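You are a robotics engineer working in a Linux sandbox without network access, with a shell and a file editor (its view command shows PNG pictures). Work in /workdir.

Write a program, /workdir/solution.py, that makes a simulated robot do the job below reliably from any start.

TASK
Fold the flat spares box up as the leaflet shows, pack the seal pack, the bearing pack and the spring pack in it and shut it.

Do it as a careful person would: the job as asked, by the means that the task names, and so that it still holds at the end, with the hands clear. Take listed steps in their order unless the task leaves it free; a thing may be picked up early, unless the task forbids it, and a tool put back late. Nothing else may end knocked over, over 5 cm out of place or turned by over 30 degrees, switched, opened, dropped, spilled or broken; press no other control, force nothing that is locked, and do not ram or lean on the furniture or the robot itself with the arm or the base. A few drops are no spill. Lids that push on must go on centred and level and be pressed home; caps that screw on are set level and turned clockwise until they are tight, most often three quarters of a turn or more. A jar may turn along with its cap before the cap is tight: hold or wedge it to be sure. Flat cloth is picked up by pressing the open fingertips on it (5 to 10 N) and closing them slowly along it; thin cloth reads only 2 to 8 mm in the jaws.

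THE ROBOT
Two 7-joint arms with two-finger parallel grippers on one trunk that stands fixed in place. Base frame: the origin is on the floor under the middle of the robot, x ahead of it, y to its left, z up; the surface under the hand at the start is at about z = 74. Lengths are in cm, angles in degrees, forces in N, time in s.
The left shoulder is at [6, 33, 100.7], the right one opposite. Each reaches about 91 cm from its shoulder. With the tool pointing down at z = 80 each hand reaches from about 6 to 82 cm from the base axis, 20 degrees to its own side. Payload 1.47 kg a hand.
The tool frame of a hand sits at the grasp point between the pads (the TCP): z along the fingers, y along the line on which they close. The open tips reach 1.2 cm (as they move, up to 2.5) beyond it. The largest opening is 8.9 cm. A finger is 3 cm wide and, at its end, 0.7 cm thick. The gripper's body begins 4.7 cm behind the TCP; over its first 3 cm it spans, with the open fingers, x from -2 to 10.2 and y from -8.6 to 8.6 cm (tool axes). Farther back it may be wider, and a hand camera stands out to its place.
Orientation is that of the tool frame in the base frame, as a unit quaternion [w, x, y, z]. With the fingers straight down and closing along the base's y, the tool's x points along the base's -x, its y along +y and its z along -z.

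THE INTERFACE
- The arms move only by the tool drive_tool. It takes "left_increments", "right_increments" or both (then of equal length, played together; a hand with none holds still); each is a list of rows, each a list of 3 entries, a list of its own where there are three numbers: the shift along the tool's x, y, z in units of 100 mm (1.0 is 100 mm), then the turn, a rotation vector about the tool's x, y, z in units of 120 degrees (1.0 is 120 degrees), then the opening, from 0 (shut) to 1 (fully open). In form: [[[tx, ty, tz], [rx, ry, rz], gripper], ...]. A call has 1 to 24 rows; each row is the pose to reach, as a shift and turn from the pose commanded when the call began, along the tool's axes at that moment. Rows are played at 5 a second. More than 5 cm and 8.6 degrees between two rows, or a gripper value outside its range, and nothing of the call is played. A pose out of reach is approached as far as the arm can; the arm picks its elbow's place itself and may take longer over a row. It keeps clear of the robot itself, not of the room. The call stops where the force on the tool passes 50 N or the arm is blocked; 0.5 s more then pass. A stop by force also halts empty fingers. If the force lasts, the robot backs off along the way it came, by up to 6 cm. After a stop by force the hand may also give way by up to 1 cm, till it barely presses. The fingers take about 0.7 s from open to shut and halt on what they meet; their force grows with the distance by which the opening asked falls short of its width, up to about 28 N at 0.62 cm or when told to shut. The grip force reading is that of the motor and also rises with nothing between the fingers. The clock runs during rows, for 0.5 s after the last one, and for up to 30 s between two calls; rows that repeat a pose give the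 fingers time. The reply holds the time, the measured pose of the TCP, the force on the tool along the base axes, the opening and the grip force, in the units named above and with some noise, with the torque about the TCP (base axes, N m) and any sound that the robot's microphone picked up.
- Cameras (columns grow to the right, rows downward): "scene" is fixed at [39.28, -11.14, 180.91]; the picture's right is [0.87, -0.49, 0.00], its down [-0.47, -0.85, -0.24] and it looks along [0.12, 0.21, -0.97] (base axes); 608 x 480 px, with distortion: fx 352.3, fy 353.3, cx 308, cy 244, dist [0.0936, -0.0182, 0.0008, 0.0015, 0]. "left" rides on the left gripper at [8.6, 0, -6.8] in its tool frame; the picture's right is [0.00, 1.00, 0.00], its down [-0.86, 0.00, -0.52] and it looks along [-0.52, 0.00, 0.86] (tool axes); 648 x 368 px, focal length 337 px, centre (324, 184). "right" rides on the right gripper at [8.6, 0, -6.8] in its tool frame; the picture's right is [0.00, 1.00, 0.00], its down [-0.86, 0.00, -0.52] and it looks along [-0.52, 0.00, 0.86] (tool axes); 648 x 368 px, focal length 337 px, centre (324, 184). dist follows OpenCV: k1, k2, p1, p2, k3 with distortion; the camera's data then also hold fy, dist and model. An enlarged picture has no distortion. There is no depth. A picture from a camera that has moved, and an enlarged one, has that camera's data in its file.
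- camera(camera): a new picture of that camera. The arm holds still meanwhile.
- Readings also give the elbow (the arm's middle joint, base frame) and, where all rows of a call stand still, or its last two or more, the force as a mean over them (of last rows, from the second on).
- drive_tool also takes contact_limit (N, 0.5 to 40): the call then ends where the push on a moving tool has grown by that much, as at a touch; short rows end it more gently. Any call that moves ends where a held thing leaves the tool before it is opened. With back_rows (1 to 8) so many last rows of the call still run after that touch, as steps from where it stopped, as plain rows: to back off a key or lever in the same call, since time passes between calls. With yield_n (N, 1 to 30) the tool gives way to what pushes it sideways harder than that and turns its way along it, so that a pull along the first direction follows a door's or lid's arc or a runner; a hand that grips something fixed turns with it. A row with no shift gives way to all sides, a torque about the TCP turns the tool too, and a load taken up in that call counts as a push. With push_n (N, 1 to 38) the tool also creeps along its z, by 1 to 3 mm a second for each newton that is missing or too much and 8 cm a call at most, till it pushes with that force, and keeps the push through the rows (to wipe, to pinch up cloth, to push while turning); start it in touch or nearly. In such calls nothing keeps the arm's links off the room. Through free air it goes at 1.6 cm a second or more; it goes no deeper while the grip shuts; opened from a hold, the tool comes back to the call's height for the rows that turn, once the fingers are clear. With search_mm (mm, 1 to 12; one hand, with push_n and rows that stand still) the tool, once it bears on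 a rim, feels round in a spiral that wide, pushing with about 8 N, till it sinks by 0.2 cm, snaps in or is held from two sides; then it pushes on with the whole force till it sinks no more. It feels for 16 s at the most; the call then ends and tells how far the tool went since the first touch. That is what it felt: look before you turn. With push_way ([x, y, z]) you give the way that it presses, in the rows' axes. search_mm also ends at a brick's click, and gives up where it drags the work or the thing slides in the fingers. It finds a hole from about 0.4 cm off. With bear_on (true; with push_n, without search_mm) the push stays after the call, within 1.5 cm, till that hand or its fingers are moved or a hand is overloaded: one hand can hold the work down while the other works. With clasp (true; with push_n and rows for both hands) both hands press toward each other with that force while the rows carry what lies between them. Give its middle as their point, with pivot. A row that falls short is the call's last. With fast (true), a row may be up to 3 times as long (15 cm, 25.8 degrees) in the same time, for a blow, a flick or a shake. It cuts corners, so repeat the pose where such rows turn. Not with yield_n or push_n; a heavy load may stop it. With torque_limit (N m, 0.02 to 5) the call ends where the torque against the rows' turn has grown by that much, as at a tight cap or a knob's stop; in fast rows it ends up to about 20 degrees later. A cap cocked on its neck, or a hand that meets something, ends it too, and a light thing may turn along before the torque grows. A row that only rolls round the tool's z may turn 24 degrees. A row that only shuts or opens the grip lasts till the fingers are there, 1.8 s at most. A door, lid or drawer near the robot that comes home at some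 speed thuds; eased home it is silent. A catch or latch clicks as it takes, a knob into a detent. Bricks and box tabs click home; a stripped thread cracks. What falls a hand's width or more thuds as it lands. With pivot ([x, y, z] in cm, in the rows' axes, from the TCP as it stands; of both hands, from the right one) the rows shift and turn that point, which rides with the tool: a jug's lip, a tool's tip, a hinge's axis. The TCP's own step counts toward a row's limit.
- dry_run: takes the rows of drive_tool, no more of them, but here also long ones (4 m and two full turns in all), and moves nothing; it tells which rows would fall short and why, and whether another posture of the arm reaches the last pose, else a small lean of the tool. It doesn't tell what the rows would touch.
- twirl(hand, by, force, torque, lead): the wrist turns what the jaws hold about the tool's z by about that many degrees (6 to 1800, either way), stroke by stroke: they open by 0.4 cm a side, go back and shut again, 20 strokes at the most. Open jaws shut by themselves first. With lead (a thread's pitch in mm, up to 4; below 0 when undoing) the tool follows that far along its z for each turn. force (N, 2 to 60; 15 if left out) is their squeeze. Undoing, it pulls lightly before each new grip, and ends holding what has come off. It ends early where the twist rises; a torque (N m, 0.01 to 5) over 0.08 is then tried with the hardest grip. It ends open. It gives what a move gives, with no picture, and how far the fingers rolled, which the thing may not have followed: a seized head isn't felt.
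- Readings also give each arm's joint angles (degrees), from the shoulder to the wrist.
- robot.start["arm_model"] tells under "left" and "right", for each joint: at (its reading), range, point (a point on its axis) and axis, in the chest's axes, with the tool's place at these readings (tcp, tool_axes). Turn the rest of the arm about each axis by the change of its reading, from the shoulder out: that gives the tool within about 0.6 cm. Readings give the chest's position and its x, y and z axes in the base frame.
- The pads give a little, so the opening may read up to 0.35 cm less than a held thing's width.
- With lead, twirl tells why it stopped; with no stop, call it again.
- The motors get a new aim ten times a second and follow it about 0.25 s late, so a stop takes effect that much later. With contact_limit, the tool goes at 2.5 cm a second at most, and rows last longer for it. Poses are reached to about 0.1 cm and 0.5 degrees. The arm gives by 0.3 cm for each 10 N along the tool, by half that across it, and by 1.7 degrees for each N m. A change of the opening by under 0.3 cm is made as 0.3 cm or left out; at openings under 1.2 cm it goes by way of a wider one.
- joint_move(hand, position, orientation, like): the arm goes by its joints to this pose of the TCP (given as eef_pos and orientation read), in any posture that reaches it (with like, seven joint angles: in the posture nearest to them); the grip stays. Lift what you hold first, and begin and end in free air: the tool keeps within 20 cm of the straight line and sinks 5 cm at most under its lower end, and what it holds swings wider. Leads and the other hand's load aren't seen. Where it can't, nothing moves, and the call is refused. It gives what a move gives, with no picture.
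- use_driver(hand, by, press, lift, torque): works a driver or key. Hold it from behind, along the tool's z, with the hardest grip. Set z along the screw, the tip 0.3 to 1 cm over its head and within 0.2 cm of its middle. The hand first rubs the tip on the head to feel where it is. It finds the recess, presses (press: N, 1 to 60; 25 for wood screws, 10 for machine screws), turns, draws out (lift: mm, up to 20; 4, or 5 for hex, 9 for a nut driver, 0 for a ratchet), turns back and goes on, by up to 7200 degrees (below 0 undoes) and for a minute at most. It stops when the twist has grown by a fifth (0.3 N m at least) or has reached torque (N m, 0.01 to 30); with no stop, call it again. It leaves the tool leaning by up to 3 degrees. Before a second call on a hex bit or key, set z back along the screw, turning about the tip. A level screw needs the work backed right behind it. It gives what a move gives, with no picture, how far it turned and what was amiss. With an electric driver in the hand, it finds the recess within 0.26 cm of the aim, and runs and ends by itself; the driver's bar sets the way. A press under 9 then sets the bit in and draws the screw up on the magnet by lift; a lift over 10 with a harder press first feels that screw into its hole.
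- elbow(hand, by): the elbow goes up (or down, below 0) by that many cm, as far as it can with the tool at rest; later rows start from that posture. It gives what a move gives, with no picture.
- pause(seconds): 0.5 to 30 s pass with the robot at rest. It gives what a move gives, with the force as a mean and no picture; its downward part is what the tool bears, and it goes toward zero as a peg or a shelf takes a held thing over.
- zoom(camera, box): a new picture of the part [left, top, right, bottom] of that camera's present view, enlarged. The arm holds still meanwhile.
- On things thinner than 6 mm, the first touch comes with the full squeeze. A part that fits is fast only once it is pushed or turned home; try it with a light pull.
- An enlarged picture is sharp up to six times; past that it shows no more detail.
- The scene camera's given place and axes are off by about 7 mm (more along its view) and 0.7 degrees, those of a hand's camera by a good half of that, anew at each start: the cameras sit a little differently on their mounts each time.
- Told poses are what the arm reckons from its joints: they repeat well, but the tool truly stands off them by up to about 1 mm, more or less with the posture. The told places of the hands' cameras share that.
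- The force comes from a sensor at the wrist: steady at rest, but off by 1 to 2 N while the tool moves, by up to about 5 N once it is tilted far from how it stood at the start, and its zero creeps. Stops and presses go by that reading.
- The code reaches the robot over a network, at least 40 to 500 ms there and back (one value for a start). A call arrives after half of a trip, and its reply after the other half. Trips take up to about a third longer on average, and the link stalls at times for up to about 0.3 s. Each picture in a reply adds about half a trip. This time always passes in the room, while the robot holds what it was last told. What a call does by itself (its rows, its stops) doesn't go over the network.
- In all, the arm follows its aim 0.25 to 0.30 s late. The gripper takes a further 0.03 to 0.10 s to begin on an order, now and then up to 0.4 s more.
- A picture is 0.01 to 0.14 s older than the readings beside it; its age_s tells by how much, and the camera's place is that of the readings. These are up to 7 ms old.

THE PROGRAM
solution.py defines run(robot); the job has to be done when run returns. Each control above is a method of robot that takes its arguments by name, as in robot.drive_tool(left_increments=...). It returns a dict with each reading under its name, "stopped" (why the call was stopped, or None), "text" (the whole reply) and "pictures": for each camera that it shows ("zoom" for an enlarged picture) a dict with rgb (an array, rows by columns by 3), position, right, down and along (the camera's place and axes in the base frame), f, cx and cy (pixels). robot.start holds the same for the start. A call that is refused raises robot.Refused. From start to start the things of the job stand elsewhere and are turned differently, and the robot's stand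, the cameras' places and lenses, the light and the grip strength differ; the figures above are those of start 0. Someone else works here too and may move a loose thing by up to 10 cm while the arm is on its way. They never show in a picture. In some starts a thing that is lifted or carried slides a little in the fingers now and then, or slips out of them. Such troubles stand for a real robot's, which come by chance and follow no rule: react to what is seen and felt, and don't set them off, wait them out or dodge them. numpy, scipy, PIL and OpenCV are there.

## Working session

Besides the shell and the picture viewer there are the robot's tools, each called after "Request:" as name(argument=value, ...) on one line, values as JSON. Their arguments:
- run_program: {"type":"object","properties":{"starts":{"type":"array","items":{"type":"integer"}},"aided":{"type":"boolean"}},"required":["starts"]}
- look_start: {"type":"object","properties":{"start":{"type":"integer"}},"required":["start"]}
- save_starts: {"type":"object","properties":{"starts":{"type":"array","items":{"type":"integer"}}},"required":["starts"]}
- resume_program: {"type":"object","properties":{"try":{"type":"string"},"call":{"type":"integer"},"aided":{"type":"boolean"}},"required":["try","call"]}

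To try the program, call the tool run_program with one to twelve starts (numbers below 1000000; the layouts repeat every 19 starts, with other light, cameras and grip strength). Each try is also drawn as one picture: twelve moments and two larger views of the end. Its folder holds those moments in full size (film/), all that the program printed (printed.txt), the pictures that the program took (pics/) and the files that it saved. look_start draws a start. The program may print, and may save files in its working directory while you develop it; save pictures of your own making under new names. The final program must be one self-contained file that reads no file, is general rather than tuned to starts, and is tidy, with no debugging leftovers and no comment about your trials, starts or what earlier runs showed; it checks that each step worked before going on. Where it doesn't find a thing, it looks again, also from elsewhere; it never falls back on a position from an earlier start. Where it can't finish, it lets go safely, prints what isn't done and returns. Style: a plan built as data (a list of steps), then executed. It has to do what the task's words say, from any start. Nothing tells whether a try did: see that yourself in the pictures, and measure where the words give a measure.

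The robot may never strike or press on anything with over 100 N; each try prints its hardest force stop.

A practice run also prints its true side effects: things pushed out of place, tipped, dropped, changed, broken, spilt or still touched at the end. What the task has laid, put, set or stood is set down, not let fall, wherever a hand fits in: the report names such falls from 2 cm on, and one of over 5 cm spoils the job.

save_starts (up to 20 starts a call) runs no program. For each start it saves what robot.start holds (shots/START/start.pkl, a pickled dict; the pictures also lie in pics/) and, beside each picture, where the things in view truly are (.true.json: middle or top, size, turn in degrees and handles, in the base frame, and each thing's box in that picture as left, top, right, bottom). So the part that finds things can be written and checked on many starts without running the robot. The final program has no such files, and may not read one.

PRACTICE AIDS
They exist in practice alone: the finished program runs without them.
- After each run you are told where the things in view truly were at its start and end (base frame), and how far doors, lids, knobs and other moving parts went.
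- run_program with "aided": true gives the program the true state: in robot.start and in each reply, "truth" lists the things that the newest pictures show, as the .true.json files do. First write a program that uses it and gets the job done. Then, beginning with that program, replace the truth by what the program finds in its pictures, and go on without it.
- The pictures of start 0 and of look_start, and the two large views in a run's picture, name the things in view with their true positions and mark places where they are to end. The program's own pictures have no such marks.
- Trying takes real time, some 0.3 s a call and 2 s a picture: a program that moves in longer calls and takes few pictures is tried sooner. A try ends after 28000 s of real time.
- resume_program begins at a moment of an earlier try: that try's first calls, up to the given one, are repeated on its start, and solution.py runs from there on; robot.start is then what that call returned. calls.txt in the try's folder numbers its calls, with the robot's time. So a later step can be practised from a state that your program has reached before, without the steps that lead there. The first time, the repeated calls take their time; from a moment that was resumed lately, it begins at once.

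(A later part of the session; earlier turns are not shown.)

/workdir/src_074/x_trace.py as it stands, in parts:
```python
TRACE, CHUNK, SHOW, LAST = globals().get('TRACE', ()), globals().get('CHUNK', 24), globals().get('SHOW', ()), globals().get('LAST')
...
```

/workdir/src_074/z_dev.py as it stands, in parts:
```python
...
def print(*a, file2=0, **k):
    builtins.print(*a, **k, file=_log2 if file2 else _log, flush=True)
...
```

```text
truly, parts that move: flat spares box left back ear turns from 90 (shut) to 0 (open) degrees: 0 at the start, -19.4 to 162.2 on the way, 96.2 at the end; flat spares box left lid wing turns from 90 (shut) to 0 (open) degrees: 0 at the start, -0.9 to 87.3 on the way, 40.5 at the end; flat spares box left side turns from 90 (shut) to 0 (open) degrees: 0 at the start, 0 to 143 on the way, 91 at the end; flat spares box back wall turns from 90 (shut) to 0 (open) degrees: -0 at the start, -0.5 to 85 on the way, 43.7 at the end; flat spares box lid turns from 90 (shut) to 0 (open) degrees: -0 at the start, -0.9 to 22 on the way, 18.7 at the end; flat spares box lid flap turns from 90 (shut) to 0 (open) degrees: 0 at the start, 0 to 3.2 on the way, 1.2 at the end; flat spares box left front ear turns from 90 (shut) to 0 (open) degrees: -0 at the start, -19.5 to 152.1 on the way, 89.6 at the end; flat spares box inner wall turns from 90 (shut) to 0 (open) degrees: -0 at the start, -0 to 108.3 on the way, 98.1 at the end

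start 43: the program ran to its end; ended at 649 s after 293 calls; force stops 0; side effects: none; picture: runs/075_start43/film.png
truly, at the start (base frame, cm): flat spares box middle [57.4, -5.0, 74.1], turned 124.0 degrees; seal pack middle [46.1, 15.2, 74.9], turned -5.0 degrees; flat spares box inside top [57.3, -5.1, 74.3], turned 124.0 degrees; bearing pack middle [60.8, -35.2, 74.9], turned -108.0 degrees; spring pack middle [73.5, -37.0, 74.9], turned 8.0 degrees; flat spares box right side middle [50.3, 5.4, 74.1], turned to 0.0 degrees (shut 90.0, open 0.0); flat spares box right back ear middle [43.1, 0.4, 74.1], turned to 0.0 degrees (shut 90.0, open 0.0); flat spares box right front ear middle [57.8, 10.5, 74.1], turned to -0.0 degrees (shut 90.0, open 0.0); flat spares box right lid wing middle [36.6, -5.4, 74.1], turned to 0.0 degrees (shut 90.0, open 0.0); flat spares box back wall middle [50.2, -10.0, 74.1], turned to -0.0 degrees (shut 90.0, open 0.0); flat spares box left lid wing middle [49.6, -24.3, 74.1], turned to 0.0 degrees (shut 90.0, open 0.0); flat spares box front wall middle [64.7, 0.0, 74.1], turned to -0.0 degrees (shut 90.0, open 0.0); flat spares box lid middle [43.3, -14.7, 74.1], turned to -0.0 degrees (shut 90.0, open 0.0); flat spares box left back ear middle [57.3, -20.3, 74.1], turned to 0.0 degrees (shut 90.0, open 0.0); flat spares box wall top middle [67.0, 1.6, 74.1], turned to -0.0 degrees (shut 90.0, open 0.0); flat spares box lid flap middle [36.9, -19.1, 74.1], turned to 0.0 degrees (shut 90.0, open 0.0)
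truly, at the end (base frame, cm): flat spares box middle [53.8, -7.1, 74.1], turned 87.0 degrees; seal pack middle [46.1, 15.2, 74.9], turned -5.0 degrees; flat spares box inside top [53.7, -7.1, 74.3], turned 87.0 degrees; bearing pack middle [60.8, -35.2, 74.9], turned -108.0 degrees; spring pack middle [73.5, -37.0, 74.9], turned 8.0 degrees; flat spares box right lid wing middle [41.9, 4.5, 83.1], turned to 45.6 degrees (shut 90.0, open 0.0); flat spares box left lid wing middle [40.9, -17.4, 83.1], turned to 46.8 degrees (shut 90.0, open 0.0); flat spares box lid flap middle [36.2, -6.2, 88.8], turned to 1.2 degrees (shut 90.0, open 0.0); flat spares box lid middle [40.5, -6.4, 82.2], turned to 16.1 degrees (shut 90.0, open 0.0); flat spares box left side middle [53.3, -17.2, 76.6], turned to 90.5 degrees (shut 90.0, open 0.0); flat spares box left back ear middle [47.6, -14.2, 76.5], turned to 93.5 degrees (shut 90.0, open 0.0); flat spares box right back ear middle [48.3, 0.7, 76.5], turned to 92.9 degrees (shut 90.0, open 0.0); flat spares box right side middle [54.3, 3.1, 76.6], turned to 90.1 degrees (shut 90.0, open 0.0); flat spares box wall top middle [59.9, -7.4, 79.0], turned to 80.7 degrees (shut 90.0, open 0.0); flat spares box back wall middle [45.6, -6.7, 75.7], turned to 40.3 degrees (shut 90.0, open 0.0); flat spares box inner wall middle [59.5, -7.4, 76.7], turned to 98.3 degrees (shut 90.0, open 0.0)
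truly, parts that move: flat spares box right side turns from 90 (shut) to 0 (open) degrees: 0 at the start, 0 to 148.2 on the way, 90.1 at the end; flat spares box right back ear turns from 90 (shut) to 0 (open) degrees: 0 at the start, -34.9 to 157.6 on the way, 92.9 at the end; flat spares box right front ear turns from 90 (shut) to 0 (open) degrees: -0 at the start, -34.9 to 149.6 on the way, 89.6 at the end; flat spares box right lid wing turns from 90 (shut) to 0 (open) degrees: 0 at the start, -0.6 to 86.1 on the way, 45.6 at the end; flat spares box back wall turns from 90 (shut) to 0 (open) degrees: -0 at the start, -0.5 to 84.8 on the way, 40.3 at the end; flat spares box left lid wing turns from 90 (shut) to 0 (open) degrees: 0 at the start, 0 to 89.1 on the way, 46.8 at the end; flat spares box front wall turns from 90 (shut) to 0 (open) degrees: -0 at the start, -0 to 91.6 on the way, 89.5 at the end; flat spares box lid turns from 90 (shut) to 0 (open) degrees: -0 at the start, -0.1 to 22.1 on the way, 16.1 at the end

start 44: the program ran to its end; ended at 756 s after 321 calls; force stops 0; side effects: none; picture: runs/075_start44/film.png
truly, at the start (base frame, cm): flat spares box middle [57.3, 12.4, 74.1], turned 155.0 degrees; seal pack middle [48.6, 34.0, 74.9], turned -121.0 degrees; flat spares box inside top [57.3, 12.2, 74.3], turned 155.0 degrees; bearing pack middle [63.1, -29.8, 74.9], turned -178.0 degrees; spring pack middle [54.1, -24.4, 74.9], turned 94.0 degrees; flat spares box right side middle [45.9, 17.7, 74.1], turned to 0.0 degrees (shut 90.0, open 0.0); flat spares box right back ear middle [42.3, 9.7, 74.1], turned to 0.0 degrees (shut 90.0, open 0.0); flat spares box right front ear middle [49.8, 25.8, 74.1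], turned to -0.0 degrees (shut 90.0, open 0.0); flat spares box right lid wing middle [39.6, 1.5, 74.1], turned to 0.0 degrees (shut 90.0, open 0.0); flat spares box back wall middle [53.6, 4.4, 74.1], turned to -0.0 degrees (shut 90.0, open 0.0); flat spares box front wall middle [61.1, 20.4, 74.1], turned to -0.0 degrees (shut 90.0, open 0.0); flat spares box wall top middle [62.2, 22.8, 74.1], turned to -0.0 degrees (shut 90.0, open 0.0); flat spares box lid middle [50.1, -3.1, 74.1], turned to -0.0 degrees (shut 90.0, open 0.0); flat spares box lid flap middle [46.8, -10.3, 74.1], turned to 0.0 degrees (shut 90.0, open 0.0); flat spares box inner wall middle [63.4, 25.3, 74.1], turned to -0.0 degrees (shut 90.0, open 0.0); flat spares box left side middle [68.7, 7.1, 74.1], turned to 0.0 degrees (shut 90.0, open 0.0)
truly, at the end (base frame, cm): flat spares box middle [53.7, -6.1, 74.2], turned 90.0 degrees; seal pack middle [47.3, 36.1, 74.9], turned -121.0 degrees; flat spares box inside top [53.5, -6.1, 74.3], turned 90.0 degrees; bearing pack middle [63.0, -35.1, 74.9], turned -178.0 degrees; spring pack middle [53.0, -38.1, 74.9], turned 94.0 degrees; flat spares box right lid wing middle [41.9, 4.9, 83.4], turned to 46.2 degrees (shut 90.0, open 0.0); flat spares box left lid wing middle [41.7, -17.0, 83.4], turned to 45.2 degrees (shut 90.0, open 0.0); flat spares box lid flap middle [37.0, -6.0, 89.4], turned to 1.2 degrees (shut 90.0, open 0.0); flat spares box lid middle [40.8, -6.0, 82.5], turned to 18.3 degrees (shut 90.0, open 0.0); flat spares box left side middle [53.6, -16.2, 76.6], turned to 91.5 degrees (shut 90.0, open 0.0); flat spares box right side middle [53.8, 4.0, 76.6], turned to 90.1 degrees (shut 90.0, open 0.0); flat spares box right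 back ear middle [47.9, 1.4, 76.5], turned to 94.3 degrees (shut 90.0, open 0.0); flat spares box left back ear middle [47.7, -13.5, 76.5], turned to 93.1 degrees (shut 90.0, open 0.0); flat spares box wall top middle [59.8, -6.1, 79.0], turned to 80.6 degrees (shut 90.0, open 0.0); flat spares box back wall middle [45.5, -6.1, 75.8], turned to 42.2 degrees (shut 90.0, open 0.0); flat spares box inner wall middle [59.4, -6.1, 76.7], turned to 98.4 degrees (shut 90.0, open 0.0)
truly, parts that move: flat spares box right side turns from 90 (shut) to 0 (open) degrees: 0 at the start, 0 to 146.6 on the way, 90.1 at the end; flat spares box right back ear turns from 90 (shut) to 0 (open) degrees: 0 at the start, -27.9 to 160.1 on the way, 94.3 at the end; flat spares box right front ear turns from 90 (shut) to 0 (open) degrees: -0 at the start, -27.9 to 151.1 on the way, 89.6 at the end; flat spares box right lid wing turns from 90 (shut) to 0 (open) degrees: 0 at the start, -0.2 to 87.8 on the way, 46.2 at the end; flat spares box back wall turns from 90 (shut) to 0 (open) degrees: -0 at the start, -0.5 to 83.2 on the way, 42.2 at the end; flat spares box front wall turns from 90 (shut) to 0 (open) degrees: -0 at the start, -0 to 91.2 on the way, 89.5 at the end; flat spares box wall top turns from 90 (shut) to 0 (open) degrees: -0 at the start, -0 to 97.9 on the way, 80.6 at the end; flat spares box lid turns from 90 (shut) to 0 (open) degrees: -0 at the start, -0.1 to 22.3 on the way, 18.3 at the end

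start 45: the program ran to its end; ended at 788 s after 333 calls; force stops 1, the hardest at 50 N; side effects: none; picture: runs/075_start45/film.png
truly, at the start (base frame, cm): flat spares box middle [47.3, 8.9, 74.1], turned -32.0 degrees; seal pack middle [47.8, 41.2, 74.9], turned -107.0 degrees; flat spares box inside top [47.4, 9.1, 74.3], turned -32.0 degrees; bearing pack middle [38.6, -17.7, 74.9], turned 56.0 degrees; spring pack middle [56.4, -21.1, 74.9], turned -33.0 degrees; flat spares box left back ear middle [41.3, 23.0, 74.1], turned to 0.0 degrees (shut 90.0, open 0.0); flat spares box inner wall middle [39.8, -3.2, 74.1], turned to -0.0 degrees (shut 90.0, open 0.0); flat spares box right front ear middle [53.2, -5.3, 74.1], turned to -0.0 degrees (shut 90.0, open 0.0); flat spares box wall top middle [41.2, -0.9, 74.1], turned to -0.0 degrees (shut 90.0, open 0.0); flat spares box left side middle [36.6, 15.6, 74.1], turned to 0.0 degrees (shut 90.0, open 0.0); flat spares box front wall middle [42.6, 1.5, 74.1], turned to -0.0 degrees (shut 90.0, open 0.0); flat spares box left lid wing middle [46.8, 29.8, 74.1], turned to 0.0 degrees (shut 90.0, open 0.0); flat spares box back wall middle [52.0, 16.4, 74.1], turned to -0.0 degrees (shut 90.0, open 0.0); flat spares box lid middle [56.4, 23.5, 74.1], turned to -0.0 degrees (shut 90.0, open 0.0); flat spares box left front ear middle [31.9, 7.9, 74.1], turned to -0.0 degrees (shut 90.0, open 0.0); flat spares box right side middle [58.0, 2.3, 74.1], turned to 0.0 degrees (shut 90.0, open 0.0)
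truly, at the end (base frame, cm): flat spares box middle [53.9, -6.4, 74.2], turned 89.0 degrees; flat spares box inside top [53.7, -6.4, 74.3], turned 89.0 degrees; bearing pack middle [36.6, -36.4, 74.9], turned 56.0 degrees; spring pack middle [62.1, -35.8, 74.9], turned -33.0 degrees; flat spares box right lid wing middle [42.3, 4.8, 83.5], turned to 46.3 degrees (shut 90.0, open 0.0); flat spares box left lid wing middle [41.8, -17.1, 83.5], turned to 45.7 degrees (shut 90.0, open 0.0); flat spares box lid flap middle [37.3, -6.0, 89.5], turned to 1.2 degrees (shut 90.0, open 0.0); flat spares box lid middle [41.1, -6.1, 82.6], turned to 18.0 degrees (shut 90.0, open 0.0); flat spares box left side middle [53.6, -16.5, 76.6], turned to 90.9 degrees (shut 90.0, open 0.0); flat spares box right back ear middle [48.2, 1.2, 76.6], turned to 94.4 degrees (shut 90.0, open 0.0); flat spares box right side middle [54.1, 3.7, 76.6], turned to 89.3 degrees (shut 90.0, open 0.0); flat spares box left back ear middle [47.8, -13.7, 76.5], turned to 94.0 degrees (shut 90.0, open 0.0); flat spares box wall top middle [60.0, -6.6, 79.0], turned to 80.7 degrees (shut 90.0, open 0.0); flat spares box back wall middle [45.7, -6.2, 75.8], turned to 43.1 degrees (shut 90.0, open 0.0); flat spares box inner wall middle [59.6, -6.6, 76.7], turned to 98.4 degrees (shut 90.0, open 0.0); flat spares box front wall middle [60.3, -6.6, 76.6], turned to 89.5 degrees (shut 90.0, open 0.0)
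truly, parts that move: flat spares box left back ear turns from 90 (shut) to 0 (open) degrees: 0 at the start, -26.3 to 158.4 on the way, 94 at the end; flat spares box inner wall turns from 90 (shut) to 0 (open) degrees: -0 at the start, -0 to 108.9 on the way, 98.4 at the end; flat spares box right front ear turns from 90 (shut) to 0 (open) degrees: -0 at the start, -25 to 150.7 on the way, 89.6 at the end; flat spares box wall top turns from 90 (shut) to 0 (open) degrees: -0 at the start, -0 to 97.7 on the way, 80.7 at the end; flat spares box left side turns from 90 (shut) to 0 (open) degrees: 0 at the start, 0 to 145.5 on the way, 90.9 at the end; flat spares box front wall turns from 90 (shut) to 0 (open) degrees: -0 at the start, -0 to 91.1 on the way, 89.5 at the end; flat spares box left lid wing turns from 90 (shut) to 0 (open) degrees: 0 at the start, 0 to 87.6 on the way, 45.7 at the end; flat spares box back wall turns from 90 (shut) to 0 (open) degrees: -0 at the start, -0.4 to 86.3 on the way, 43.1 at the end

start 48: the program ran to its end; ended at 791 s after 343 calls; force stops 0; side effects: none; picture: runs/075_start48/film.png
truly, at the start (base frame, cm): flat spares box middle [54.8, 12.9, 74.1], turned -120.0 degrees; seal pack middle [46.0, 37.0, 74.9], turned -168.0 degrees; flat spares box inside top [55.0, 12.8, 74.3], turned -120.0 degrees; bearing pack middle [37.6, 1.6, 74.9], turned 47.0 degrees; spring pack middle [66.6, -14.8, 74.9], turned 140.0 degrees; flat spares box left front ear middle [53.2, 28.2, 74.1], turned to -0.0 degrees (shut 90.0, open 0.0); flat spares box inner wall middle [42.4, 19.9, 74.1], turned to -0.0 degrees (shut 90.0, open 0.0); flat spares box wall top middle [44.7, 18.6, 74.1], turned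 to -0.0 degrees (shut 90.0, open 0.0); flat spares box front wall middle [47.1, 17.2, 74.1], turned to -0.0 degrees (shut 90.0, open 0.0); flat spares box left side middle [61.0, 23.8, 74.1], turned to 0.0 degrees (shut 90.0, open 0.0); flat spares box right side middle [48.6, 2.0, 74.1], turned to 0.0 degrees (shut 90.0, open 0.0); flat spares box right front ear middle [40.8, 6.4, 74.1], turned to -0.0 degrees (shut 90.0, open 0.0); flat spares box right back ear middle [56.3, -2.4, 74.1], turned to 0.0 degrees (shut 90.0, open 0.0); flat spares box left back ear middle [68.6, 19.5, 74.1], turned to 0.0 degrees (shut 90.0, open 0.0); flat spares box back wall middle [62.5, 8.5, 74.1], turned to -0.0 degrees (shut 90.0, open 0.0); flat spares box right lid wing middle [64.3, -5.7, 74.1], turned to 0.0 degrees (shut 90.0, open 0.0)
truly, at the end (base frame, cm): flat spares box middle [53.6, -5.7, 74.2], turned 90.0 degrees; seal pack middle [46.0, 37.0, 74.9], turned -168.0 degrees; flat spares box inside top [53.5, -5.7, 74.3], turned 90.0 degrees; bearing pack middle [36.1, 27.4, 74.9], turned 47.0 degrees; spring pack middle [71.0, -30.0, 74.9], turned 140.0 degrees; flat spares box left lid wing middle [41.9, -16.6, 83.5], turned to 45.5 degrees (shut 90.0, open 0.0); flat spares box right lid wing middle [41.9, 5.2, 83.5], turned to 45.8 degrees (shut 90.0, open 0.0); flat spares box lid flap middle [37.2, -5.7, 89.6], turned to 1.2 degrees (shut 90.0, open 0.0); flat spares box lid middle [40.9, -5.7, 82.6], turned to 18.5 degrees (shut 90.0, open 0.0); flat spares box left side middle [53.6, -15.8, 76.6], turned to 90.8 degrees (shut 90.0, open 0.0); flat spares box right side middle [53.7, 4.5, 76.6], turned to 89.1 degrees (shut 90.0, open 0.0); flat spares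 box right back ear middle [47.9, 1.8, 76.6], turned to 95.9 degrees (shut 90.0, open 0.0); flat spares box left back ear middle [47.7, -13.1, 76.5], turned to 93.1 degrees (shut 90.0, open 0.0); flat spares box wall top middle [59.7, -5.8, 79.0], turned to 80.7 degrees (shut 90.0, open 0.0); flat spares box back wall middle [45.5, -5.7, 75.8], turned to 43.2 degrees (shut 90.0, open 0.0); flat spares box inner wall middle [59.4, -5.8, 76.7], turned to 98.3 degrees (shut 90.0, open 0.0)
truly, parts that move: flat spares box left front ear turns from 90 (shut) to 0 (open) degrees: -0 at the start, -27.9 to 148.4 on the way, 89.6 at the end; flat spares box inner wall turns from 90 (shut) to 0 (open) degrees: -0 at the start, -0 to 109.2 on the way, 98.3 at the end; flat spares box wall top turns from 90 (shut) to 0 (open) degrees: -0 at the start, -0 to 97.7 on the way, 80.7 at the end; flat spares box front wall turns from 90 (shut) to 0 (open) degrees: -0 at the start, -0 to 91.3 on the way, 89.5 at the end; flat spares box left side turns from 90 (shut) to 0 (open) degrees: 0 at the start, 0 to 146.7 on the way, 90.8 at the end; flat spares box right side turns from 90 (shut) to 0 (open) degrees: 0 at the start, 0 to 144.8 on the way, 89.1 at the end; flat spares box right front ear turns from 90 (shut) to 0 (open) degrees: -0 at the start, -24.5 to 152.6 on the way, 89.6 at the end; flat spares box right back ear turns from 90 (shut) to 0 (open) degrees: 0 at the start, -24.4 to 163 on the way, 95.9 at the end

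start 53: the program ran to its end; ended at 809 s after 321 calls; force stops 0; side effects: none; picture: runs/075_start53/film.png
truly, at the start (base frame, cm): flat spares box middle [59.7, -4.9, 74.1], turned -143.0 degrees; seal pack middle [58.6, 27.8, 74.9], turned -174.0 degrees; flat spares box inside top [59.8, -5.0, 74.3], turned -143.0 degrees; bearing pack middle [55.4, -25.3, 74.9], turned 97.0 degrees; spring pack middle [46.9, -30.5, 74.9], turned -14.0 degrees; flat spares box right side middle [49.6, -12.4, 74.1], turned to 0.0 degrees (shut 90.0, open 0.0); flat spares box inner wall middle [51.1, 6.5, 74.1], turned to -0.0 degrees (shut 90.0, open 0.0); flat spares box wall top middle [52.7, 4.4, 74.1], turned to -0.0 degrees (shut 90.0, open 0.0); flat spares box right back ear middle [54.9, -19.4, 74.1], turned to 0.0 degrees (shut 90.0, open 0.0); flat spares box right front ear middle [44.2, -5.2, 74.1], turned to -0.0 degrees (shut 90.0, open 0.0); flat spares box front wall middle [54.4, 2.2, 74.1], turned to -0.0 degrees (shut 90.0, open 0.0); flat spares box right lid wing middle [60.9, -25.7, 74.1], turned to 0.0 degrees (shut 90.0, open 0.0); flat spares box left front ear middle [64.3, 9.8, 74.1], turned to -0.0 degrees (shut 90.0, open 0.0); flat spares box back wall middle [65.0, -12.0, 74.1], turned to -0.0 degrees (shut 90.0, open 0.0); flat spares box left side middle [69.7, 2.6, 74.1], turned to 0.0 degrees (shut 90.0, open 0.0); flat spares box lid middle [69.9, -18.6, 74.1], turned to -0.0 degrees (shut 90.0, open 0.0)
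truly, at the end (base frame, cm): flat spares box middle [53.2, -5.4, 74.1], turned 93.0 degrees; seal pack middle [58.6, 27.8, 74.9], turned -174.0 degrees; flat spares box inside top [53.1, -5.4, 74.3], turned 93.0 degrees; bearing pack middle [56.3, -38.8, 74.9], turned 97.0 degrees; spring pack middle [44.5, -40.8, 74.9], turned -14.0 degrees; flat spares box left lid wing middle [41.8, -17.0, 83.3], turned to 44.1 degrees (shut 90.0, open 0.0); flat spares box right lid wing middle [40.7, 4.9, 83.4], turned to 46.6 degrees (shut 90.0, open 0.0); flat spares box lid flap middle [36.4, -6.2, 89.3], turned to 1.2 degrees (shut 90.0, open 0.0); flat spares box lid middle [40.3, -6.0, 82.5], turned to 17.7 degrees (shut 90.0, open 0.0); flat spares box right side middle [52.7, 4.7, 76.6], turned to 89.7 degrees (shut 90.0, open 0.0); flat spares box right back ear middle [47.1, 1.8, 76.6], turned to 95.6 degrees (shut 90.0, open 0.0); flat spares box left back ear middle [47.7, -13.1, 76.5], turned to 94.2 degrees (shut 90.0, open 0.0); flat spares box left side middle [53.7, -15.5, 76.6], turned to 91.1 degrees (shut 90.0, open 0.0); flat spares box wall top middle [59.3, -5.1, 79.0], turned to 80.7 degrees (shut 90.0, open 0.0); flat spares box back wall middle [45.0, -5.8, 75.8], turned to 42.1 degrees (shut 90.0, open 0.0); flat spares box inner wall middle [58.9, -5.1, 76.7], turned to 98.3 degrees (shut 90.0, open 0.0)
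truly, parts that move: flat spares box right side turns from 90 (shut) to 0 (open) degrees: 0 at the start, 0 to 145 on the way, 89.7 at the end; flat spares box inner wall turns from 90 (shut) to 0 (open) degrees: -0 at the start, -0 to 109.2 on the way, 98.3 at the end; flat spares box wall top turns from 90 (shut) to 0 (open) degrees: -0 at the start, -0 to 97.4 on the way, 80.7 at the end; flat spares box right back ear turns from 90 (shut) to 0 (open) degrees: 0 at the start, -25 to 162.5 on the way, 95.6 at the end; flat spares box right front ear turns from 90 (shut) to 0 (open) degrees: -0 at the start, -25 to 154.2 on the way, 89.6 at the end; flat spares box front wall turns from 90 (shut) to 0 (open) degrees: -0 at the start, -0 to 90.7 on the way, 89.5 at the end; flat spares box right lid wing turns from 90 (shut) to 0 (open) degrees: 0 at the start, 0 to 88 on the way, 46.6 at the end; flat spares box left front ear turns from 90 (shut) to 0 (open) degrees: -0 at the start, -27.9 to 149.8 on the way, 89.6 at the end

start 56: the program ran to its end; ended at 675 s after 307 calls; force stops 0; side effects: none; picture: runs/075_start56/film.png
truly, at the start (base frame, cm): flat spares box middle [53.0, -3.6, 74.1], turned -157.0 degrees; seal pack middle [45.5, 19.9, 74.9], turned 44.0 degrees; flat spares box inside top [53.1, -3.8, 74.3], turned -157.0 degrees; bearing pack middle [58.3, -41.6, 74.9], turned 163.0 degrees; spring pack middle [81.3, -31.8, 74.9], turned 82.0 degrees; flat spares box right lid wing middle [49.4, -24.2, 74.1], turned to 0.0 degrees (shut 90.0, open 0.0); flat spares box right back ear middle [45.0, -16.7, 74.1], turned to 0.0 degrees (shut 90.0, open 0.0); flat spares box right front ear middle [37.9, -0.4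, 74.1], turned to -0.0 degrees (shut 90.0, open 0.0); flat spares box inner wall middle [47.4, 9.5, 74.1], turned to -0.0 degrees (shut 90.0, open 0.0); flat spares box wall top middle [48.4, 7.0, 74.1], turned to -0.0 degrees (shut 90.0, open 0.0); flat spares box front wall middle [49.5, 4.5, 74.1], turned to -0.0 degrees (shut 90.0, open 0.0); flat spares box lid middle [59.8, -19.3, 74.1], turned to -0.0 degrees (shut 90.0, open 0.0); flat spares box right side middle [41.5, -8.6, 74.1], turned to 0.0 degrees (shut 90.0, open 0.0); flat spares box lid flap middle [63.0, -26.5, 74.1], turned to 0.0 degrees (shut 90.0, open 0.0); flat spares box back wall middle [56.5, -11.7, 74.1], turned to -0.0 degrees (shut 90.0, open 0.0); flat spares box left front ear middle [61.0, 9.6, 74.1], turned to -0.0 degrees (shut 90.0, open 0.0)
truly, at the end (base frame, cm): flat spares box middle [53.8, -6.3, 74.1], turned 89.0 degrees; seal pack middle [45.5, 19.9, 74.9], turned 44.0 degrees; flat spares box inside top [53.7, -6.3, 74.3], turned 89.0 degrees; bearing pack middle [58.3, -41.6, 74.9], turned 163.0 degrees; spring pack middle [71.6, -32.8, 74.9], turned 82.0 degrees; flat spares box right lid wing middle [41.9, 4.9, 83.3], turned to 45.9 degrees (shut 90.0, open 0.0); flat spares box left lid wing middle [41.4, -17.0, 83.3], turned to 45.0 degrees (shut 90.0, open 0.0); flat spares box lid flap middle [36.6, -6.0, 89.1], turned to 1.2 degrees (shut 90.0, open 0.0); flat spares box lid middle [40.7, -6.0, 82.4], turned to 15.6 degrees (shut 90.0, open 0.0); flat spares box left side middle [53.6, -16.4, 76.6], turned to 90.5 degrees (shut 90.0, open 0.0); flat spares box left back ear middle [47.9, -13.6, 76.5], turned to 94.8 degrees (shut 90.0, open 0.0); flat spares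 box right side middle [54.0, 3.9, 76.6], turned to 89.9 degrees (shut 90.0, open 0.0); flat spares box right back ear middle [48.0, 1.3, 76.6], turned to 92.5 degrees (shut 90.0, open 0.0); flat spares box wall top middle [59.9, -6.4, 79.0], turned to 80.7 degrees (shut 90.0, open 0.0); flat spares box back wall middle [45.6, -6.1, 75.8], turned to 42.4 degrees (shut 90.0, open 0.0); flat spares box inner wall middle [59.6, -6.4, 76.7], turned to 98.3 degrees (shut 90.0, open 0.0)
truly, parts that move: flat spares box right lid wing turns from 90 (shut) to 0 (open) degrees: 0 at the start, 0 to 87.3 on the way, 45.9 at the end; flat spares box right back ear turns from 90 (shut) to 0 (open) degrees: 0 at the start, -27.9 to 157.4 on the way, 92.5 at the end; flat spares box right front ear turns from 90 (shut) to 0 (open) degrees: -0 at the start, -27.9 to 150.2 on the way, 89.6 at the end; flat spares box inner wall turns from 90 (shut) to 0 (open) degrees: -0 at the start, -0 to 109.3 on the way, 98.3 at the end; flat spares box wall top turns from 90 (shut) to 0 (open) degrees: -0 at the start, -0 to 97.2 on the way, 80.7 at the end; flat spares box front wall turns from 90 (shut) to 0 (open) degrees: -0 at the start, -0 to 91.5 on the way, 89.5 at the end; flat spares box lid turns from 90 (shut) to 0 (open) degrees: -0 at the start, -0.1 to 19.1 on the way, 15.6 at the end; flat spares box right side turns from 90 (shut) to 0 (open) degrees: 0 at the start, 0 to 146.6 on the way, 89.9 at the end

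start 27: the program ran to its end; ended at 738 s after 357 calls; force stops 1, the hardest at 50 N; side effects: none; picture: runs/075_start27/film.png
truly, at the start (base frame, cm): flat spares box middle [58.6, -14.8, 74.1], turned -88.0 degrees; seal pack middle [49.6, 36.9, 74.9], turned -170.0 degrees; flat spares box inside top [58.8, -14.8, 74.3], turned -88.0 degrees; bearing pack middle [48.6, -35.7, 74.9], turned -99.0 degrees; spring pack middle [75.6, -33.5, 74.9], turned -133.0 degrees; flat spares box right front ear middle [50.1, -27.6, 74.1], turned to -0.0 degrees (shut 90.0, open 0.0); flat spares box left front ear middle [49.2, -2.6, 74.1], turned to -0.0 degrees (shut 90.0, open 0.0); flat spares box left side middle [58.2, -2.2, 74.1], turned to 0.0 degrees (shut 90.0, open 0.0); flat spares box inner wall middle [44.4, -15.3, 74.1], turned to -0.0 degrees (shut 90.0, open 0.0); flat spares box right side middle [59.0, -27.3, 74.1], turned to 0.0 degrees (shut 90.0, open 0.0); flat spares box wall top middle [47.0, -15.2, 74.1], turned to -0.0 degrees (shut 90.0, open 0.0); flat spares box front wall middle [49.8, -15.1, 74.1], turned to -0.0 degrees (shut 90.0, open 0.0); flat spares box left back ear middle [66.9, -1.9, 74.1], turned to 0.0 degrees (shut 90.0, open 0.0); flat spares box right back ear middle [67.8, -27.0, 74.1], turned to 0.0 degrees (shut 90.0, open 0.0); flat spares box back wall middle [67.4, -14.5, 74.1], turned to -0.0 degrees (shut 90.0, open 0.0); flat spares box left lid wing middle [75.6, -2.7, 74.1], turned to 0.0 degrees (shut 90.0, open 0.0)
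truly, at the end (base frame, cm): flat spares box middle [53.6, -5.7, 74.1], turned 91.0 degrees; seal pack middle [49.6, 36.9, 74.9], turned -170.0 degrees; flat spares box inside top [53.5, -5.7, 74.3], turned 91.0 degrees; bearing pack middle [48.6, -38.5, 74.9], turned -99.0 degrees; spring pack middle [72.0, -35.9, 74.9], turned -134.0 degrees; flat spares box left lid wing middle [41.9, -17.0, 83.3], turned to 43.5 degrees (shut 90.0, open 0.0); flat spares box right lid wing middle [41.4, 4.9, 83.3], turned to 46.2 degrees (shut 90.0, open 0.0); flat spares box lid flap middle [36.9, -6.1, 89.3], turned to 1.2 degrees (shut 90.0, open 0.0); flat spares box lid middle [40.7, -6.0, 82.5], turned to 19.3 degrees (shut 90.0, open 0.0); flat spares box right side middle [53.4, 4.5, 76.6], turned to 89.7 degrees (shut 90.0, open 0.0); flat spares box right back ear middle [47.6, 1.6, 76.6], turned to 95.3 degrees (shut 90.0, open 0.0); flat spares box left side middle [53.9, -15.8, 76.6], turned to 91.3 degrees (shut 90.0, open 0.0); flat spares box left back ear middle [47.9, -13.2, 76.5], turned to 93.8 degrees (shut 90.0, open 0.0); flat spares box wall top middle [59.7, -5.6, 79.0], turned to 80.8 degrees (shut 90.0, open 0.0); flat spares box back wall middle [45.4, -5.9, 75.7], turned to 41.4 degrees (shut 90.0, open 0.0); flat spares box inner wall middle [59.4, -5.6, 76.7], turned to 98.3 degrees (shut 90.0, open 0.0)
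truly, parts that move: flat spares box right front ear turns from 90 (shut) to 0 (open) degrees: -0 at the start, -26.8 to 155 on the way, 89.6 at the end; flat spares box left front ear turns from 90 (shut) to 0 (open) degrees: -0 at the start, -27.9 to 153.4 on the way, 89.6 at the end; flat spares box left side turns from 90 (shut) to 0 (open) degrees: 0 at the start, -0.2 to 146.6 on the way, 91.3 at the end; flat spares box inner wall turns from 90 (shut) to 0 (open) degrees: -0 at the start, -0 to 109 on the way, 98.3 at the end; flat spares box right side turns from 90 (shut) to 0 (open) degrees: 0 at the start, 0 to 145.7 on the way, 89.7 at the end; flat spares box wall top turns from 90 (shut) to 0 (open) degrees: -0 at the start, -0 to 97.6 on the way, 80.8 at the end; flat spares box front wall turns from 90 (shut) to 0 (open) degrees: -0 at the start, -0.1 to 90.9 on the way, 89.5 at the end; flat spares box left back ear turns from 90 (shut) to 0 (open) degrees: 0 at the start, -27.9 to 159.3 on the way, 93.8 at the end
```

```bash
cd /workdir; grep -v "^\[\|look\|heard" runs/075*/log.txt | grep -v "held thing left" | cut -c6-190 | sed 's/log.txt://' | awk '{k=$0; gsub(/\[[0-9]+\]/,"",k); if(k!=p) print; p=k}' | head -70; for d in runs/075*; do echo -n "${d: -2}: "; grep -A3 "lift the" $d/log.txt | grep -o "[lr]s [-0-9]*(" | tr -d '\n('; echo; done
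```

```text
075_start27/   [71] STOP stopped in row 4 (right hand): the force on the tool passed its limit at 50 N (the readings are from after the stop); the commande
075_start27/turn the flat box lid toward the robot: stopped in row 4 (right hand): the force on the tool passed its limit at 50 N (the readings are from after the stop); the com
075_start27/fold the left wing in: it did not work
075_start27/Not done: fold the left wing in; fold the right wing in; fold the flap in; pack the seal pack; pack the bearing pack; pack the spring pack; count the packs in the tr
075_start39/   [22] STOP stopped in row 3 (left hand): the force on the tool changed by as much as was asked; the commanded pose now lies on the row's line
075_start39/set the packs aside: stopped in row 3 (left hand): the force on the tool changed by as much as was asked; the commanded pose now lies on the row's line, as far along
075_start39/fold the left wing in: it did not work
075_start39/Not done: fold the left wing in; fold the right wing in; fold the flap in; pack the seal pack; pack the bearing pack; pack the spring pack; count the packs in the tr
075_start40/fold the left wing in: it did not work
075_start40/   [295] STOP left hand out of reach, approached as far as the arm can: row 7 (row 7: joint 1, 6 at its end (1 is at the shoulder); short by 1.7
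075_start40/fold the left wing in: it did not work
075_start40/   [318] STOP left hand out of reach, approached as far as the arm can: row 6 (row 6: joint 1, 6 at its end (1 is at the shoulder); short by 0.6
075_start40/fold the left wing in: it did not work
075_start40/Not done: fold the left wing in; fold the right wing in; fold the flap in; pack the seal pack; pack the bearing pack; pack the spring pack; count the packs in the tr
075_start41/   [39] STOP stopped in row 1 (right hand): the force on the tool changed by as much as was asked; the commanded pose now lies on the row's lin
075_start41/fold the left wing in: it did not work
075_start41/Not done: fold the left wing in; fold the right wing in; fold the flap in; pack the seal pack; pack the bearing pack; pack the spring pack; count the packs in the tr
075_start43/fold the front wall up: the pad lost the edge
075_start43/fold the left wing in: it did not work
075_start43/Not done: fold the left wing in; fold the right wing in; fold the flap in; pack the seal pack; pack the bearing pack; pack the spring pack; count the packs in the tr
075_start44/fold the left wing in: it did not work
075_start44/Not done: fold the left wing in; fold the right wing in; fold the flap in; pack the seal pack; pack the bearing pack; pack the spring pack; count the packs in the tr
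075_start45/   [64] STOP stopped in row 8 (right hand): the force on the tool passed its limit at 50 N (the readings are from after the stop); the commande
075_start45/turn the flat box lid toward the robot: stopped in row 8 (right hand): the force on the tool passed its limit at 50 N (the readings are from after the stop); the com
075_start45/fold the left wing in: it did not work
075_start45/Not done: fold the left wing in; fold the right wing in; fold the flap in; pack the seal pack; pack the bearing pack; pack the spring pack; count the packs in the tr
075_start48/fold the left wing in: it did not work
075_start48/Not done: fold the left wing in; fold the right wing in; fold the flap in; pack the seal pack; pack the bearing pack; pack the spring pack; count the packs in the tr
075_start53/fold the left wing in: it did not work
075_start53/   [296] STOP left hand out of reach, approached as far as the arm can: row 7 (row 7: joint 1, 6 at its end (1 is at the shoulder); short by 1.6
075_start53/fold the left wing in: it did not work
075_start53/Not done: fold the left wing in; fold the right wing in; fold the flap in; pack the seal pack; pack the bearing pack; pack the spring pack; count the packs in the tr
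075_start56/fold the left wing in: it did not work
075_start56/Not done: fold the left wing in; fold the right wing in; fold the flap in; pack the seal pack; pack the bearing pack; pack the spring pack; count the packs in the tr
27: rs 39ls 37
39: rs 38ls 38
40: rs 38ls 40
41: rs 36ls 39
43: rs 38ls 39
44: rs 39ls 38
45: rs 38ls 40
48: rs 39ls 39
53: rs 39ls 38
56: rs 38ls 40
```

```bash
cd /workdir; sed -n '/J fold the left wing in/,$p' runs/075_start43/log2.txt | head -16 | cut -c1-200; echo; sed -n '/J fold the left wing in/,$p' runs/074_start30/log2.txt | head -12 | cut -c1-200
```

```text
J fold the left wing in (array([ 27.,   2.,   4., 100.,  -0.,  78., 121.]), array([ 31.,   3.,  -0., 100.,   0.,  78., 121.])) (array([ 43.,  -7., -24., 110.,  -3.,  77., 109.]), array([ 17.,  -7.,   
249 drive l [14.06  5.18 30.04] g8.9/0 F[ 0. -0.  1.] r*[-11.35  12.41  11.19] g5.0/0 F[1. 1. 1.]
250 drive l [14.09  5.15 30.03] g8.9/0 F[-0. -0.  1.] r*[-11.32  12.35  11.01] g0.3/24 F[0. 1. 1.]
251 drive l*[14.84 13.56  9.58] g2.3/0 F[1. 0. 0.] r [-11.3   12.36  11.01] g0.3/25 F[0. 1. 1.]
252 drive l*[ 8.86 12.66  9.91] g1.4/1 F[15. -2.  2.] r [-11.88  12.5   10.82] g0.3/25 F[-14.   3.   1.]
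253 pause l [ 8.85 12.65  9.91] g1.4/1 F[15. -2.  1.] r [-11.89  12.5   10.82] g0.3/25 F[-14.   2.   1.]
254 drive l*[19.99 12.   23.96] g0.0/23 F[ 0. -0.  1.] r [-11.31  12.4   11.02] g0.3/25 F[0. 1. 0.]
255 drive l [19.99 12.02 24.01] g0.0/23 F[ 0. -0.  1.] r*[-11.33  12.36  10.93] g2.0/0 F[0. 1. 0.]
256 drive l [19.97 12.05 24.01] g0.0/23 F[-0. -0.  1.] r*[-13.08  15.63  20.2 ] g2.0/0 F[0. 1. 0.]
257 drive l*[13.98  5.06 29.98] g8.8/0 F[ 0. -0.  0.] r*[-14.01   4.95  29.91] g8.9/0 F[0. 0. 0.]
260 drive l [14.13  5.35 30.  ] g8.8/0 F[ 1. -0.  1.] r*[-11.35  12.53  11.06] g5.0/0 F[0. 1. 1.]
261 drive l [14.13  5.35 29.99] g8.8/0 F[ 0. -0.  1.] r*[-11.3   12.44  10.94] g0.3/25 F[0. 1. 1.]
262 drive l*[14.87 13.54  9.7 ] g2.2/0 F[1. 0. 1.] r [-11.3   12.46  10.92] g0.3/25 F[0. 1. 1.]
263 drive l*[ 8.82 12.73  9.89] g1.4/1 F[15. -2.  2.] r [-11.88  12.59  10.73] g0.3/25 F[-14.   3.   1.]
264 pause l [ 8.81 12.73  9.88] g1.4/0 F[15. -2.  2.] r [-11.9   12.59  10.73] g0.3/25 F[-14.   3.   1.]
265 drive l*[19.92 12.06 24.06] g0.0/23 F[ 0. -1.  1.] r [-11.32  12.48  10.92] g0.3/25 F[0. 1. 1.]

J fold the left wing in (array([ 24.,   2.,   7., 100.,  -0.,  77., 121.]), array([ 31.,   3.,  -0., 100.,   0.,  78., 121.])) (array([ 32.,  -7., -14., 110.,  -2.,  77., 108.]), array([ 17.,  -7.,   
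367 drive l [14.05  5.14 30.  ] g8.9/0 F[0. 0. 0.] r*[-11.42  12.57  11.1 ] g5.0/0 F[-1.  0.  0.]
368 drive l [14.05  5.13 30.  ] g8.9/0 F[0. 0. 1.] r*[-11.38  12.57  10.94] g0.3/25 F[-1.  0. -0.]
369 drive l*[14.7  13.22  9.74] g2.8/0 F[-0. -0.  1.] r [-11.39  12.57  10.95] g0.3/25 F[-1.  1. -0.]
370 drive l*[ 8.21 13.03  9.84] g1.3/3 F[ 3. -0.  0.] r [-11.42  12.55  10.93] g0.3/24 F[-4.  0. -0.] [135 -34 -90 161  33 -35  73] [ 40 -22 -21 164 -19  14  78]
371 pause l [ 8.2  13.01  9.83] g1.3/3 F[-0. -0.  0.] r [-11.42  12.55  10.92] g0.3/26 F[-1.  0. -0.]
372 drive l*[20.07 12.09 24.02] g0.0/23 F[0. 1. 0.] r [-11.42  12.55  10.92] g0.3/25 F[-1.  1. -0.]
373 drive l [20.05 12.03 24.03] g0.0/23 F[0. 0. 0.] r*[-11.43  12.52  10.85] g2.0/0 F[-1.  0. -0.]
374 drive l [20.04 12.02 24.03] g0.0/23 F[ 0. -0.  1.] r*[-13.17  15.95  20.08] g2.0/0 F[-1.  0. -0.]
375 drive l*[14.01  5.04 29.94] g8.8/0 F[0. 0. 0.] r*[-13.91   5.08  29.99] g8.9/0 F[-0.  0.  0.]
J fold the right wing in (array([ 14.,   3.,  17., 100.,  -1.,  78., 121.]), array([ 31.,   3.,  -0., 100.,   0.,  78., 121.])) (array([ 33.,  -7., -15., 111.,  -2.,  76., 109.]), array([ 17.,  -7.,  
378 drive l*[ 9.49 12.09 11.46] g5.0/0 F[0. 1. 1.] r [-13.89   5.18  29.99] g8.9/0 F[-0.  1.  0.]
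```

```bash
cd /workdir; ls runs/075_start43 runs/075_start43/film; grep -n "^25[0-4]\|^26[2-4]\|^27[3-6]\|^28[4-7]" runs/075_start43/calls.txt | cut -c1-120; ls runs/075_start4*/film | head -0; for s in 39 40 41 44 45 48 53 56 27; do echo $s $(ls runs/075_start$s/film | tail -5) $(grep -n "pause" runs/075_start$s/calls.txt | tail -4 | cut -c1-40| tr '\n' ' '); done
```

```text
runs/075_start43:
calls.txt
data.pkl
film
film.png
log.txt
log2.txt
pics
printed.txt
solution.py
states.pkl

runs/075_start43/film:
00_0s.png
01_24s.png
02_55s.png
03_81s.png
04_105s.png
05_145s.png
06_204s.png
07_266s.png
08_330s.png
09_410s.png
10_540s.png
11_649s.png
250:250 522.2 s drive_tool
251:251 524.8 s drive_tool
252:252 528.9 s drive_tool
253:253 539.5 s pause
254:254 543.2 s drive_tool
262:262 557.6 s drive_tool
263:263 561.7 s drive_tool
264:264 572.3 s pause
273:273 589.4 s drive_tool
274:274 592.2 s drive_tool
275:275 596.3 s drive_tool
276:276 606.9 s pause
284:284 621.4 s drive_tool
285:285 624.3 s drive_tool
286:286 628.3 s drive_tool
287:287 638.9 s pause
39 07_333s.png 08_422s.png 09_601s.png 10_706s.png 11_794s.png 319:319 683.2 s pause 330:330 717.1 s pause 341:341 750.3 s pause 352:352 783.5 s pause
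40 07_317s.png 08_400s.png 09_512s.png 10_706s.png 11_773s.png 280:280 647.0 s pause 291:291 681.5 s pause 303:303 721.3 s pause 314:314 756.3 s pause
41 07_312s.png 08_393s.png 09_494s.png 10_696s.png 11_768s.png 294:294 653.1 s pause 305:305 687.9 s pause 316:316 722.9 s pause 327:327 757.1 s pause
44 07_294s.png 08_374s.png 09_475s.png 10_658s.png 11_756s.png 282:282 637.7 s pause 293:293 673.1 s pause 304:304 709.0 s pause 315:315 743.9 s pause
45 07_328s.png 08_409s.png 09_517s.png 10_718s.png 11_788s.png 293:293 671.6 s pause 304:304 706.4 s pause 316:316 742.8 s pause 327:327 777.3 s pause
48 07_342s.png 08_427s.png 09_601s.png 10_712s.png 11_791s.png 304:304 677.4 s pause 315:315 712.4 s pause 326:326 746.5 s pause 337:337 780.9 s pause
53 07_322s.png 08_459s.png 09_572s.png 10_749s.png 11_809s.png 281:281 682.4 s pause 292:292 718.9 s pause 304:304 760.3 s pause 315:315 796.7 s pause
56 07_248s.png 08_320s.png 09_447s.png 10_569s.png 11_675s.png 268:268 565.3 s pause 279:279 598.1 s pause 290:290 631.5 s pause 301:301 665.0 s pause
27 07_286s.png 08_423s.png 09_528s.png 10_698s.png 11_738s.png 317:317 629.0 s pause 328:328 662.1 s pause 339:339 694.3 s pause 351:351 728.1 s pause
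```

```bash
cd /workdir; python3 - <<'E'
import cv2,numpy as np
ims=[cv2.imread(f'runs/075_start{s}/film/{f}') for s,f in ((39,'10_706s.png'),(48,'10_712s.png'),(44,'10_658s.png'),(45,'10_718s.png'))]
print([i.shape for i in ims])
cv2.imwrite('/tmp/m.png',np.hstack([ims[1],cv2.imread('runs/075_start56/film/10_569s.png')]))
E
```

```text
[(400, 640, 3), (400, 640, 3), (400, 640, 3), (400, 640, 3)]
```

View /tmp/m.png

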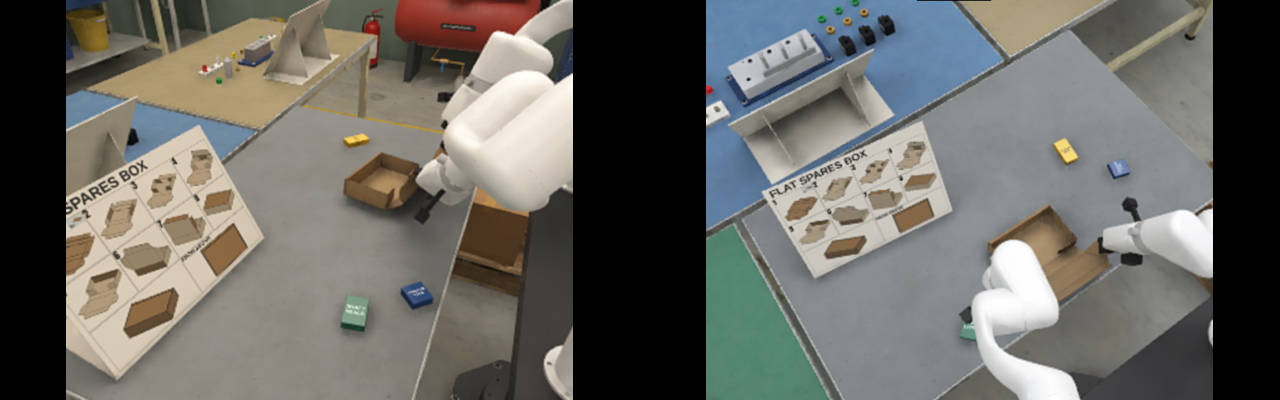

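```bash
cd /workdir/src; cat > x_a.py <<'E'
TRACE=('wing in',); CHUNK=1; SHOW=('bw','lid','lw','rw'); TRIES=1; CAMS=('scene','left'); BELOW=10.6; LAST='left wing in'
E
./mk 075_start43 "left wing in" x_a.py x_trace.py
```

```text
fold the left wing in call 248
```

Request:
resume_program(try="075_start43", call=248, aided=true)

```text
start 43: the program ran to its end; ended at 579 s after 75 calls; force stops 0; side effects: none; picture: runs/076_start43/film.png
truly, at the start (base frame, cm): flat spares box middle [57.4, -5.0, 74.1], turned 124.0 degrees; seal pack middle [46.1, 15.2, 74.9], turned -5.0 degrees; flat spares box inside top [57.3, -5.1, 74.3], turned 124.0 degrees; bearing pack middle [60.8, -35.2, 74.9], turned -108.0 degrees; spring pack middle [73.5, -37.0, 74.9], turned 8.0 degrees; flat spares box right side middle [50.3, 5.4, 74.1], turned to 0.0 degrees (shut 90.0, open 0.0); flat spares box right back ear middle [43.1, 0.4, 74.1], turned to 0.0 degrees (shut 90.0, open 0.0); flat spares box right front ear middle [57.8, 10.5, 74.1], turned to -0.0 degrees (shut 90.0, open 0.0); flat spares box right lid wing middle [36.6, -5.4, 74.1], turned to 0.0 degrees (shut 90.0, open 0.0); flat spares box back wall middle [50.2, -10.0, 74.1], turned to -0.0 degrees (shut 90.0, open 0.0); flat spares box left lid wing middle [49.6, -24.3, 74.1], turned to 0.0 degrees (shut 90.0, open 0.0); flat spares box front wall middle [64.7, 0.0, 74.1], turned to -0.0 degrees (shut 90.0, open 0.0); flat spares box lid middle [43.3, -14.7, 74.1], turned to -0.0 degrees (shut 90.0, open 0.0); flat spares box left back ear middle [57.3, -20.3, 74.1], turned to 0.0 degrees (shut 90.0, open 0.0); flat spares box wall top middle [67.0, 1.6, 74.1], turned to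 -0.0 degrees (shut 90.0, open 0.0); flat spares box lid flap middle [36.9, -19.1, 74.1], turned to 0.0 degrees (shut 90.0, open 0.0)
truly, at the end (base frame, cm): flat spares box middle [53.6, -6.2, 74.1], turned 89.0 degrees; seal pack middle [46.1, 15.2, 74.9], turned -5.0 degrees; flat spares box inside top [53.4, -6.2, 74.3], turned 89.0 degrees; bearing pack middle [60.8, -35.2, 74.9], turned -108.0 degrees; spring pack middle [73.5, -37.0, 74.9], turned 8.0 degrees; flat spares box right lid wing middle [41.7, 4.9, 83.4], turned to 45.6 degrees (shut 90.0, open 0.0); flat spares box left lid wing middle [41.4, -17.0, 83.4], turned to 46.1 degrees (shut 90.0, open 0.0); flat spares box lid flap middle [36.6, -6.0, 89.2], turned to 1.2 degrees (shut 90.0, open 0.0); flat spares box lid middle [40.6, -6.1, 82.5], turned to 16.8 degrees (shut 90.0, open 0.0); flat spares box left side middle [53.5, -16.3, 76.6], turned to 90.5 degrees (shut 90.0, open 0.0); flat spares box right side middle [53.7, 3.9, 76.6], turned to 90.1 degrees (shut 90.0, open 0.0); flat spares box left back ear middle [47.6, -13.6, 76.5], turned to 93.6 degrees (shut 90.0, open 0.0); flat spares box right back ear middle [47.8, 1.3, 76.5], turned to 93.4 degrees (shut 90.0, open 0.0); flat spares box wall top middle [59.7, -6.3, 79.0], turned to 80.7 degrees (shut 90.0, open 0.0); flat spares box back wall middle [45.4, -6.1, 75.8], turned to 42.4 degrees (shut 90.0, open 0.0); flat spares box inner wall middle [59.3, -6.3, 76.7], turned to 98.3 degrees (shut 90.0, open 0.0)
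truly, parts that move: flat spares box right side turns from 90 (shut) to 0 (open) degrees: 0 at the start, 0 to 148.2 on the way, 90.1 at the end; flat spares box right back ear turns from 90 (shut) to 0 (open) degrees: 0 at the start, -34.9 to 157.6 on the way, 93.4 at the end; flat spares box right front ear turns from 90 (shut) to 0 (open) degrees: -0 at the start, -34.9 to 149.6 on the way, 89.6 at the end; flat spares box right lid wing turns from 90 (shut) to 0 (open) degrees: 0 at the start, -0.6 to 86.1 on the way, 45.6 at the end; flat spares box back wall turns from 90 (shut) to 0 (open) degrees: -0 at the start, -0.5 to 84.8 on the way, 42.4 at the end; flat spares box left lid wing turns from 90 (shut) to 0 (open) degrees: 0 at the start, 0 to 89.1 on the way, 46.1 at the end; flat spares box front wall turns from 90 (shut) to 0 (open) degrees: -0 at the start, -0 to 91.6 on the way, 89.5 at the end; flat spares box lid turns from 90 (shut) to 0 (open) degrees: -0 at the start, -0.1 to 20.8 on the way, 16.8 at the end
```

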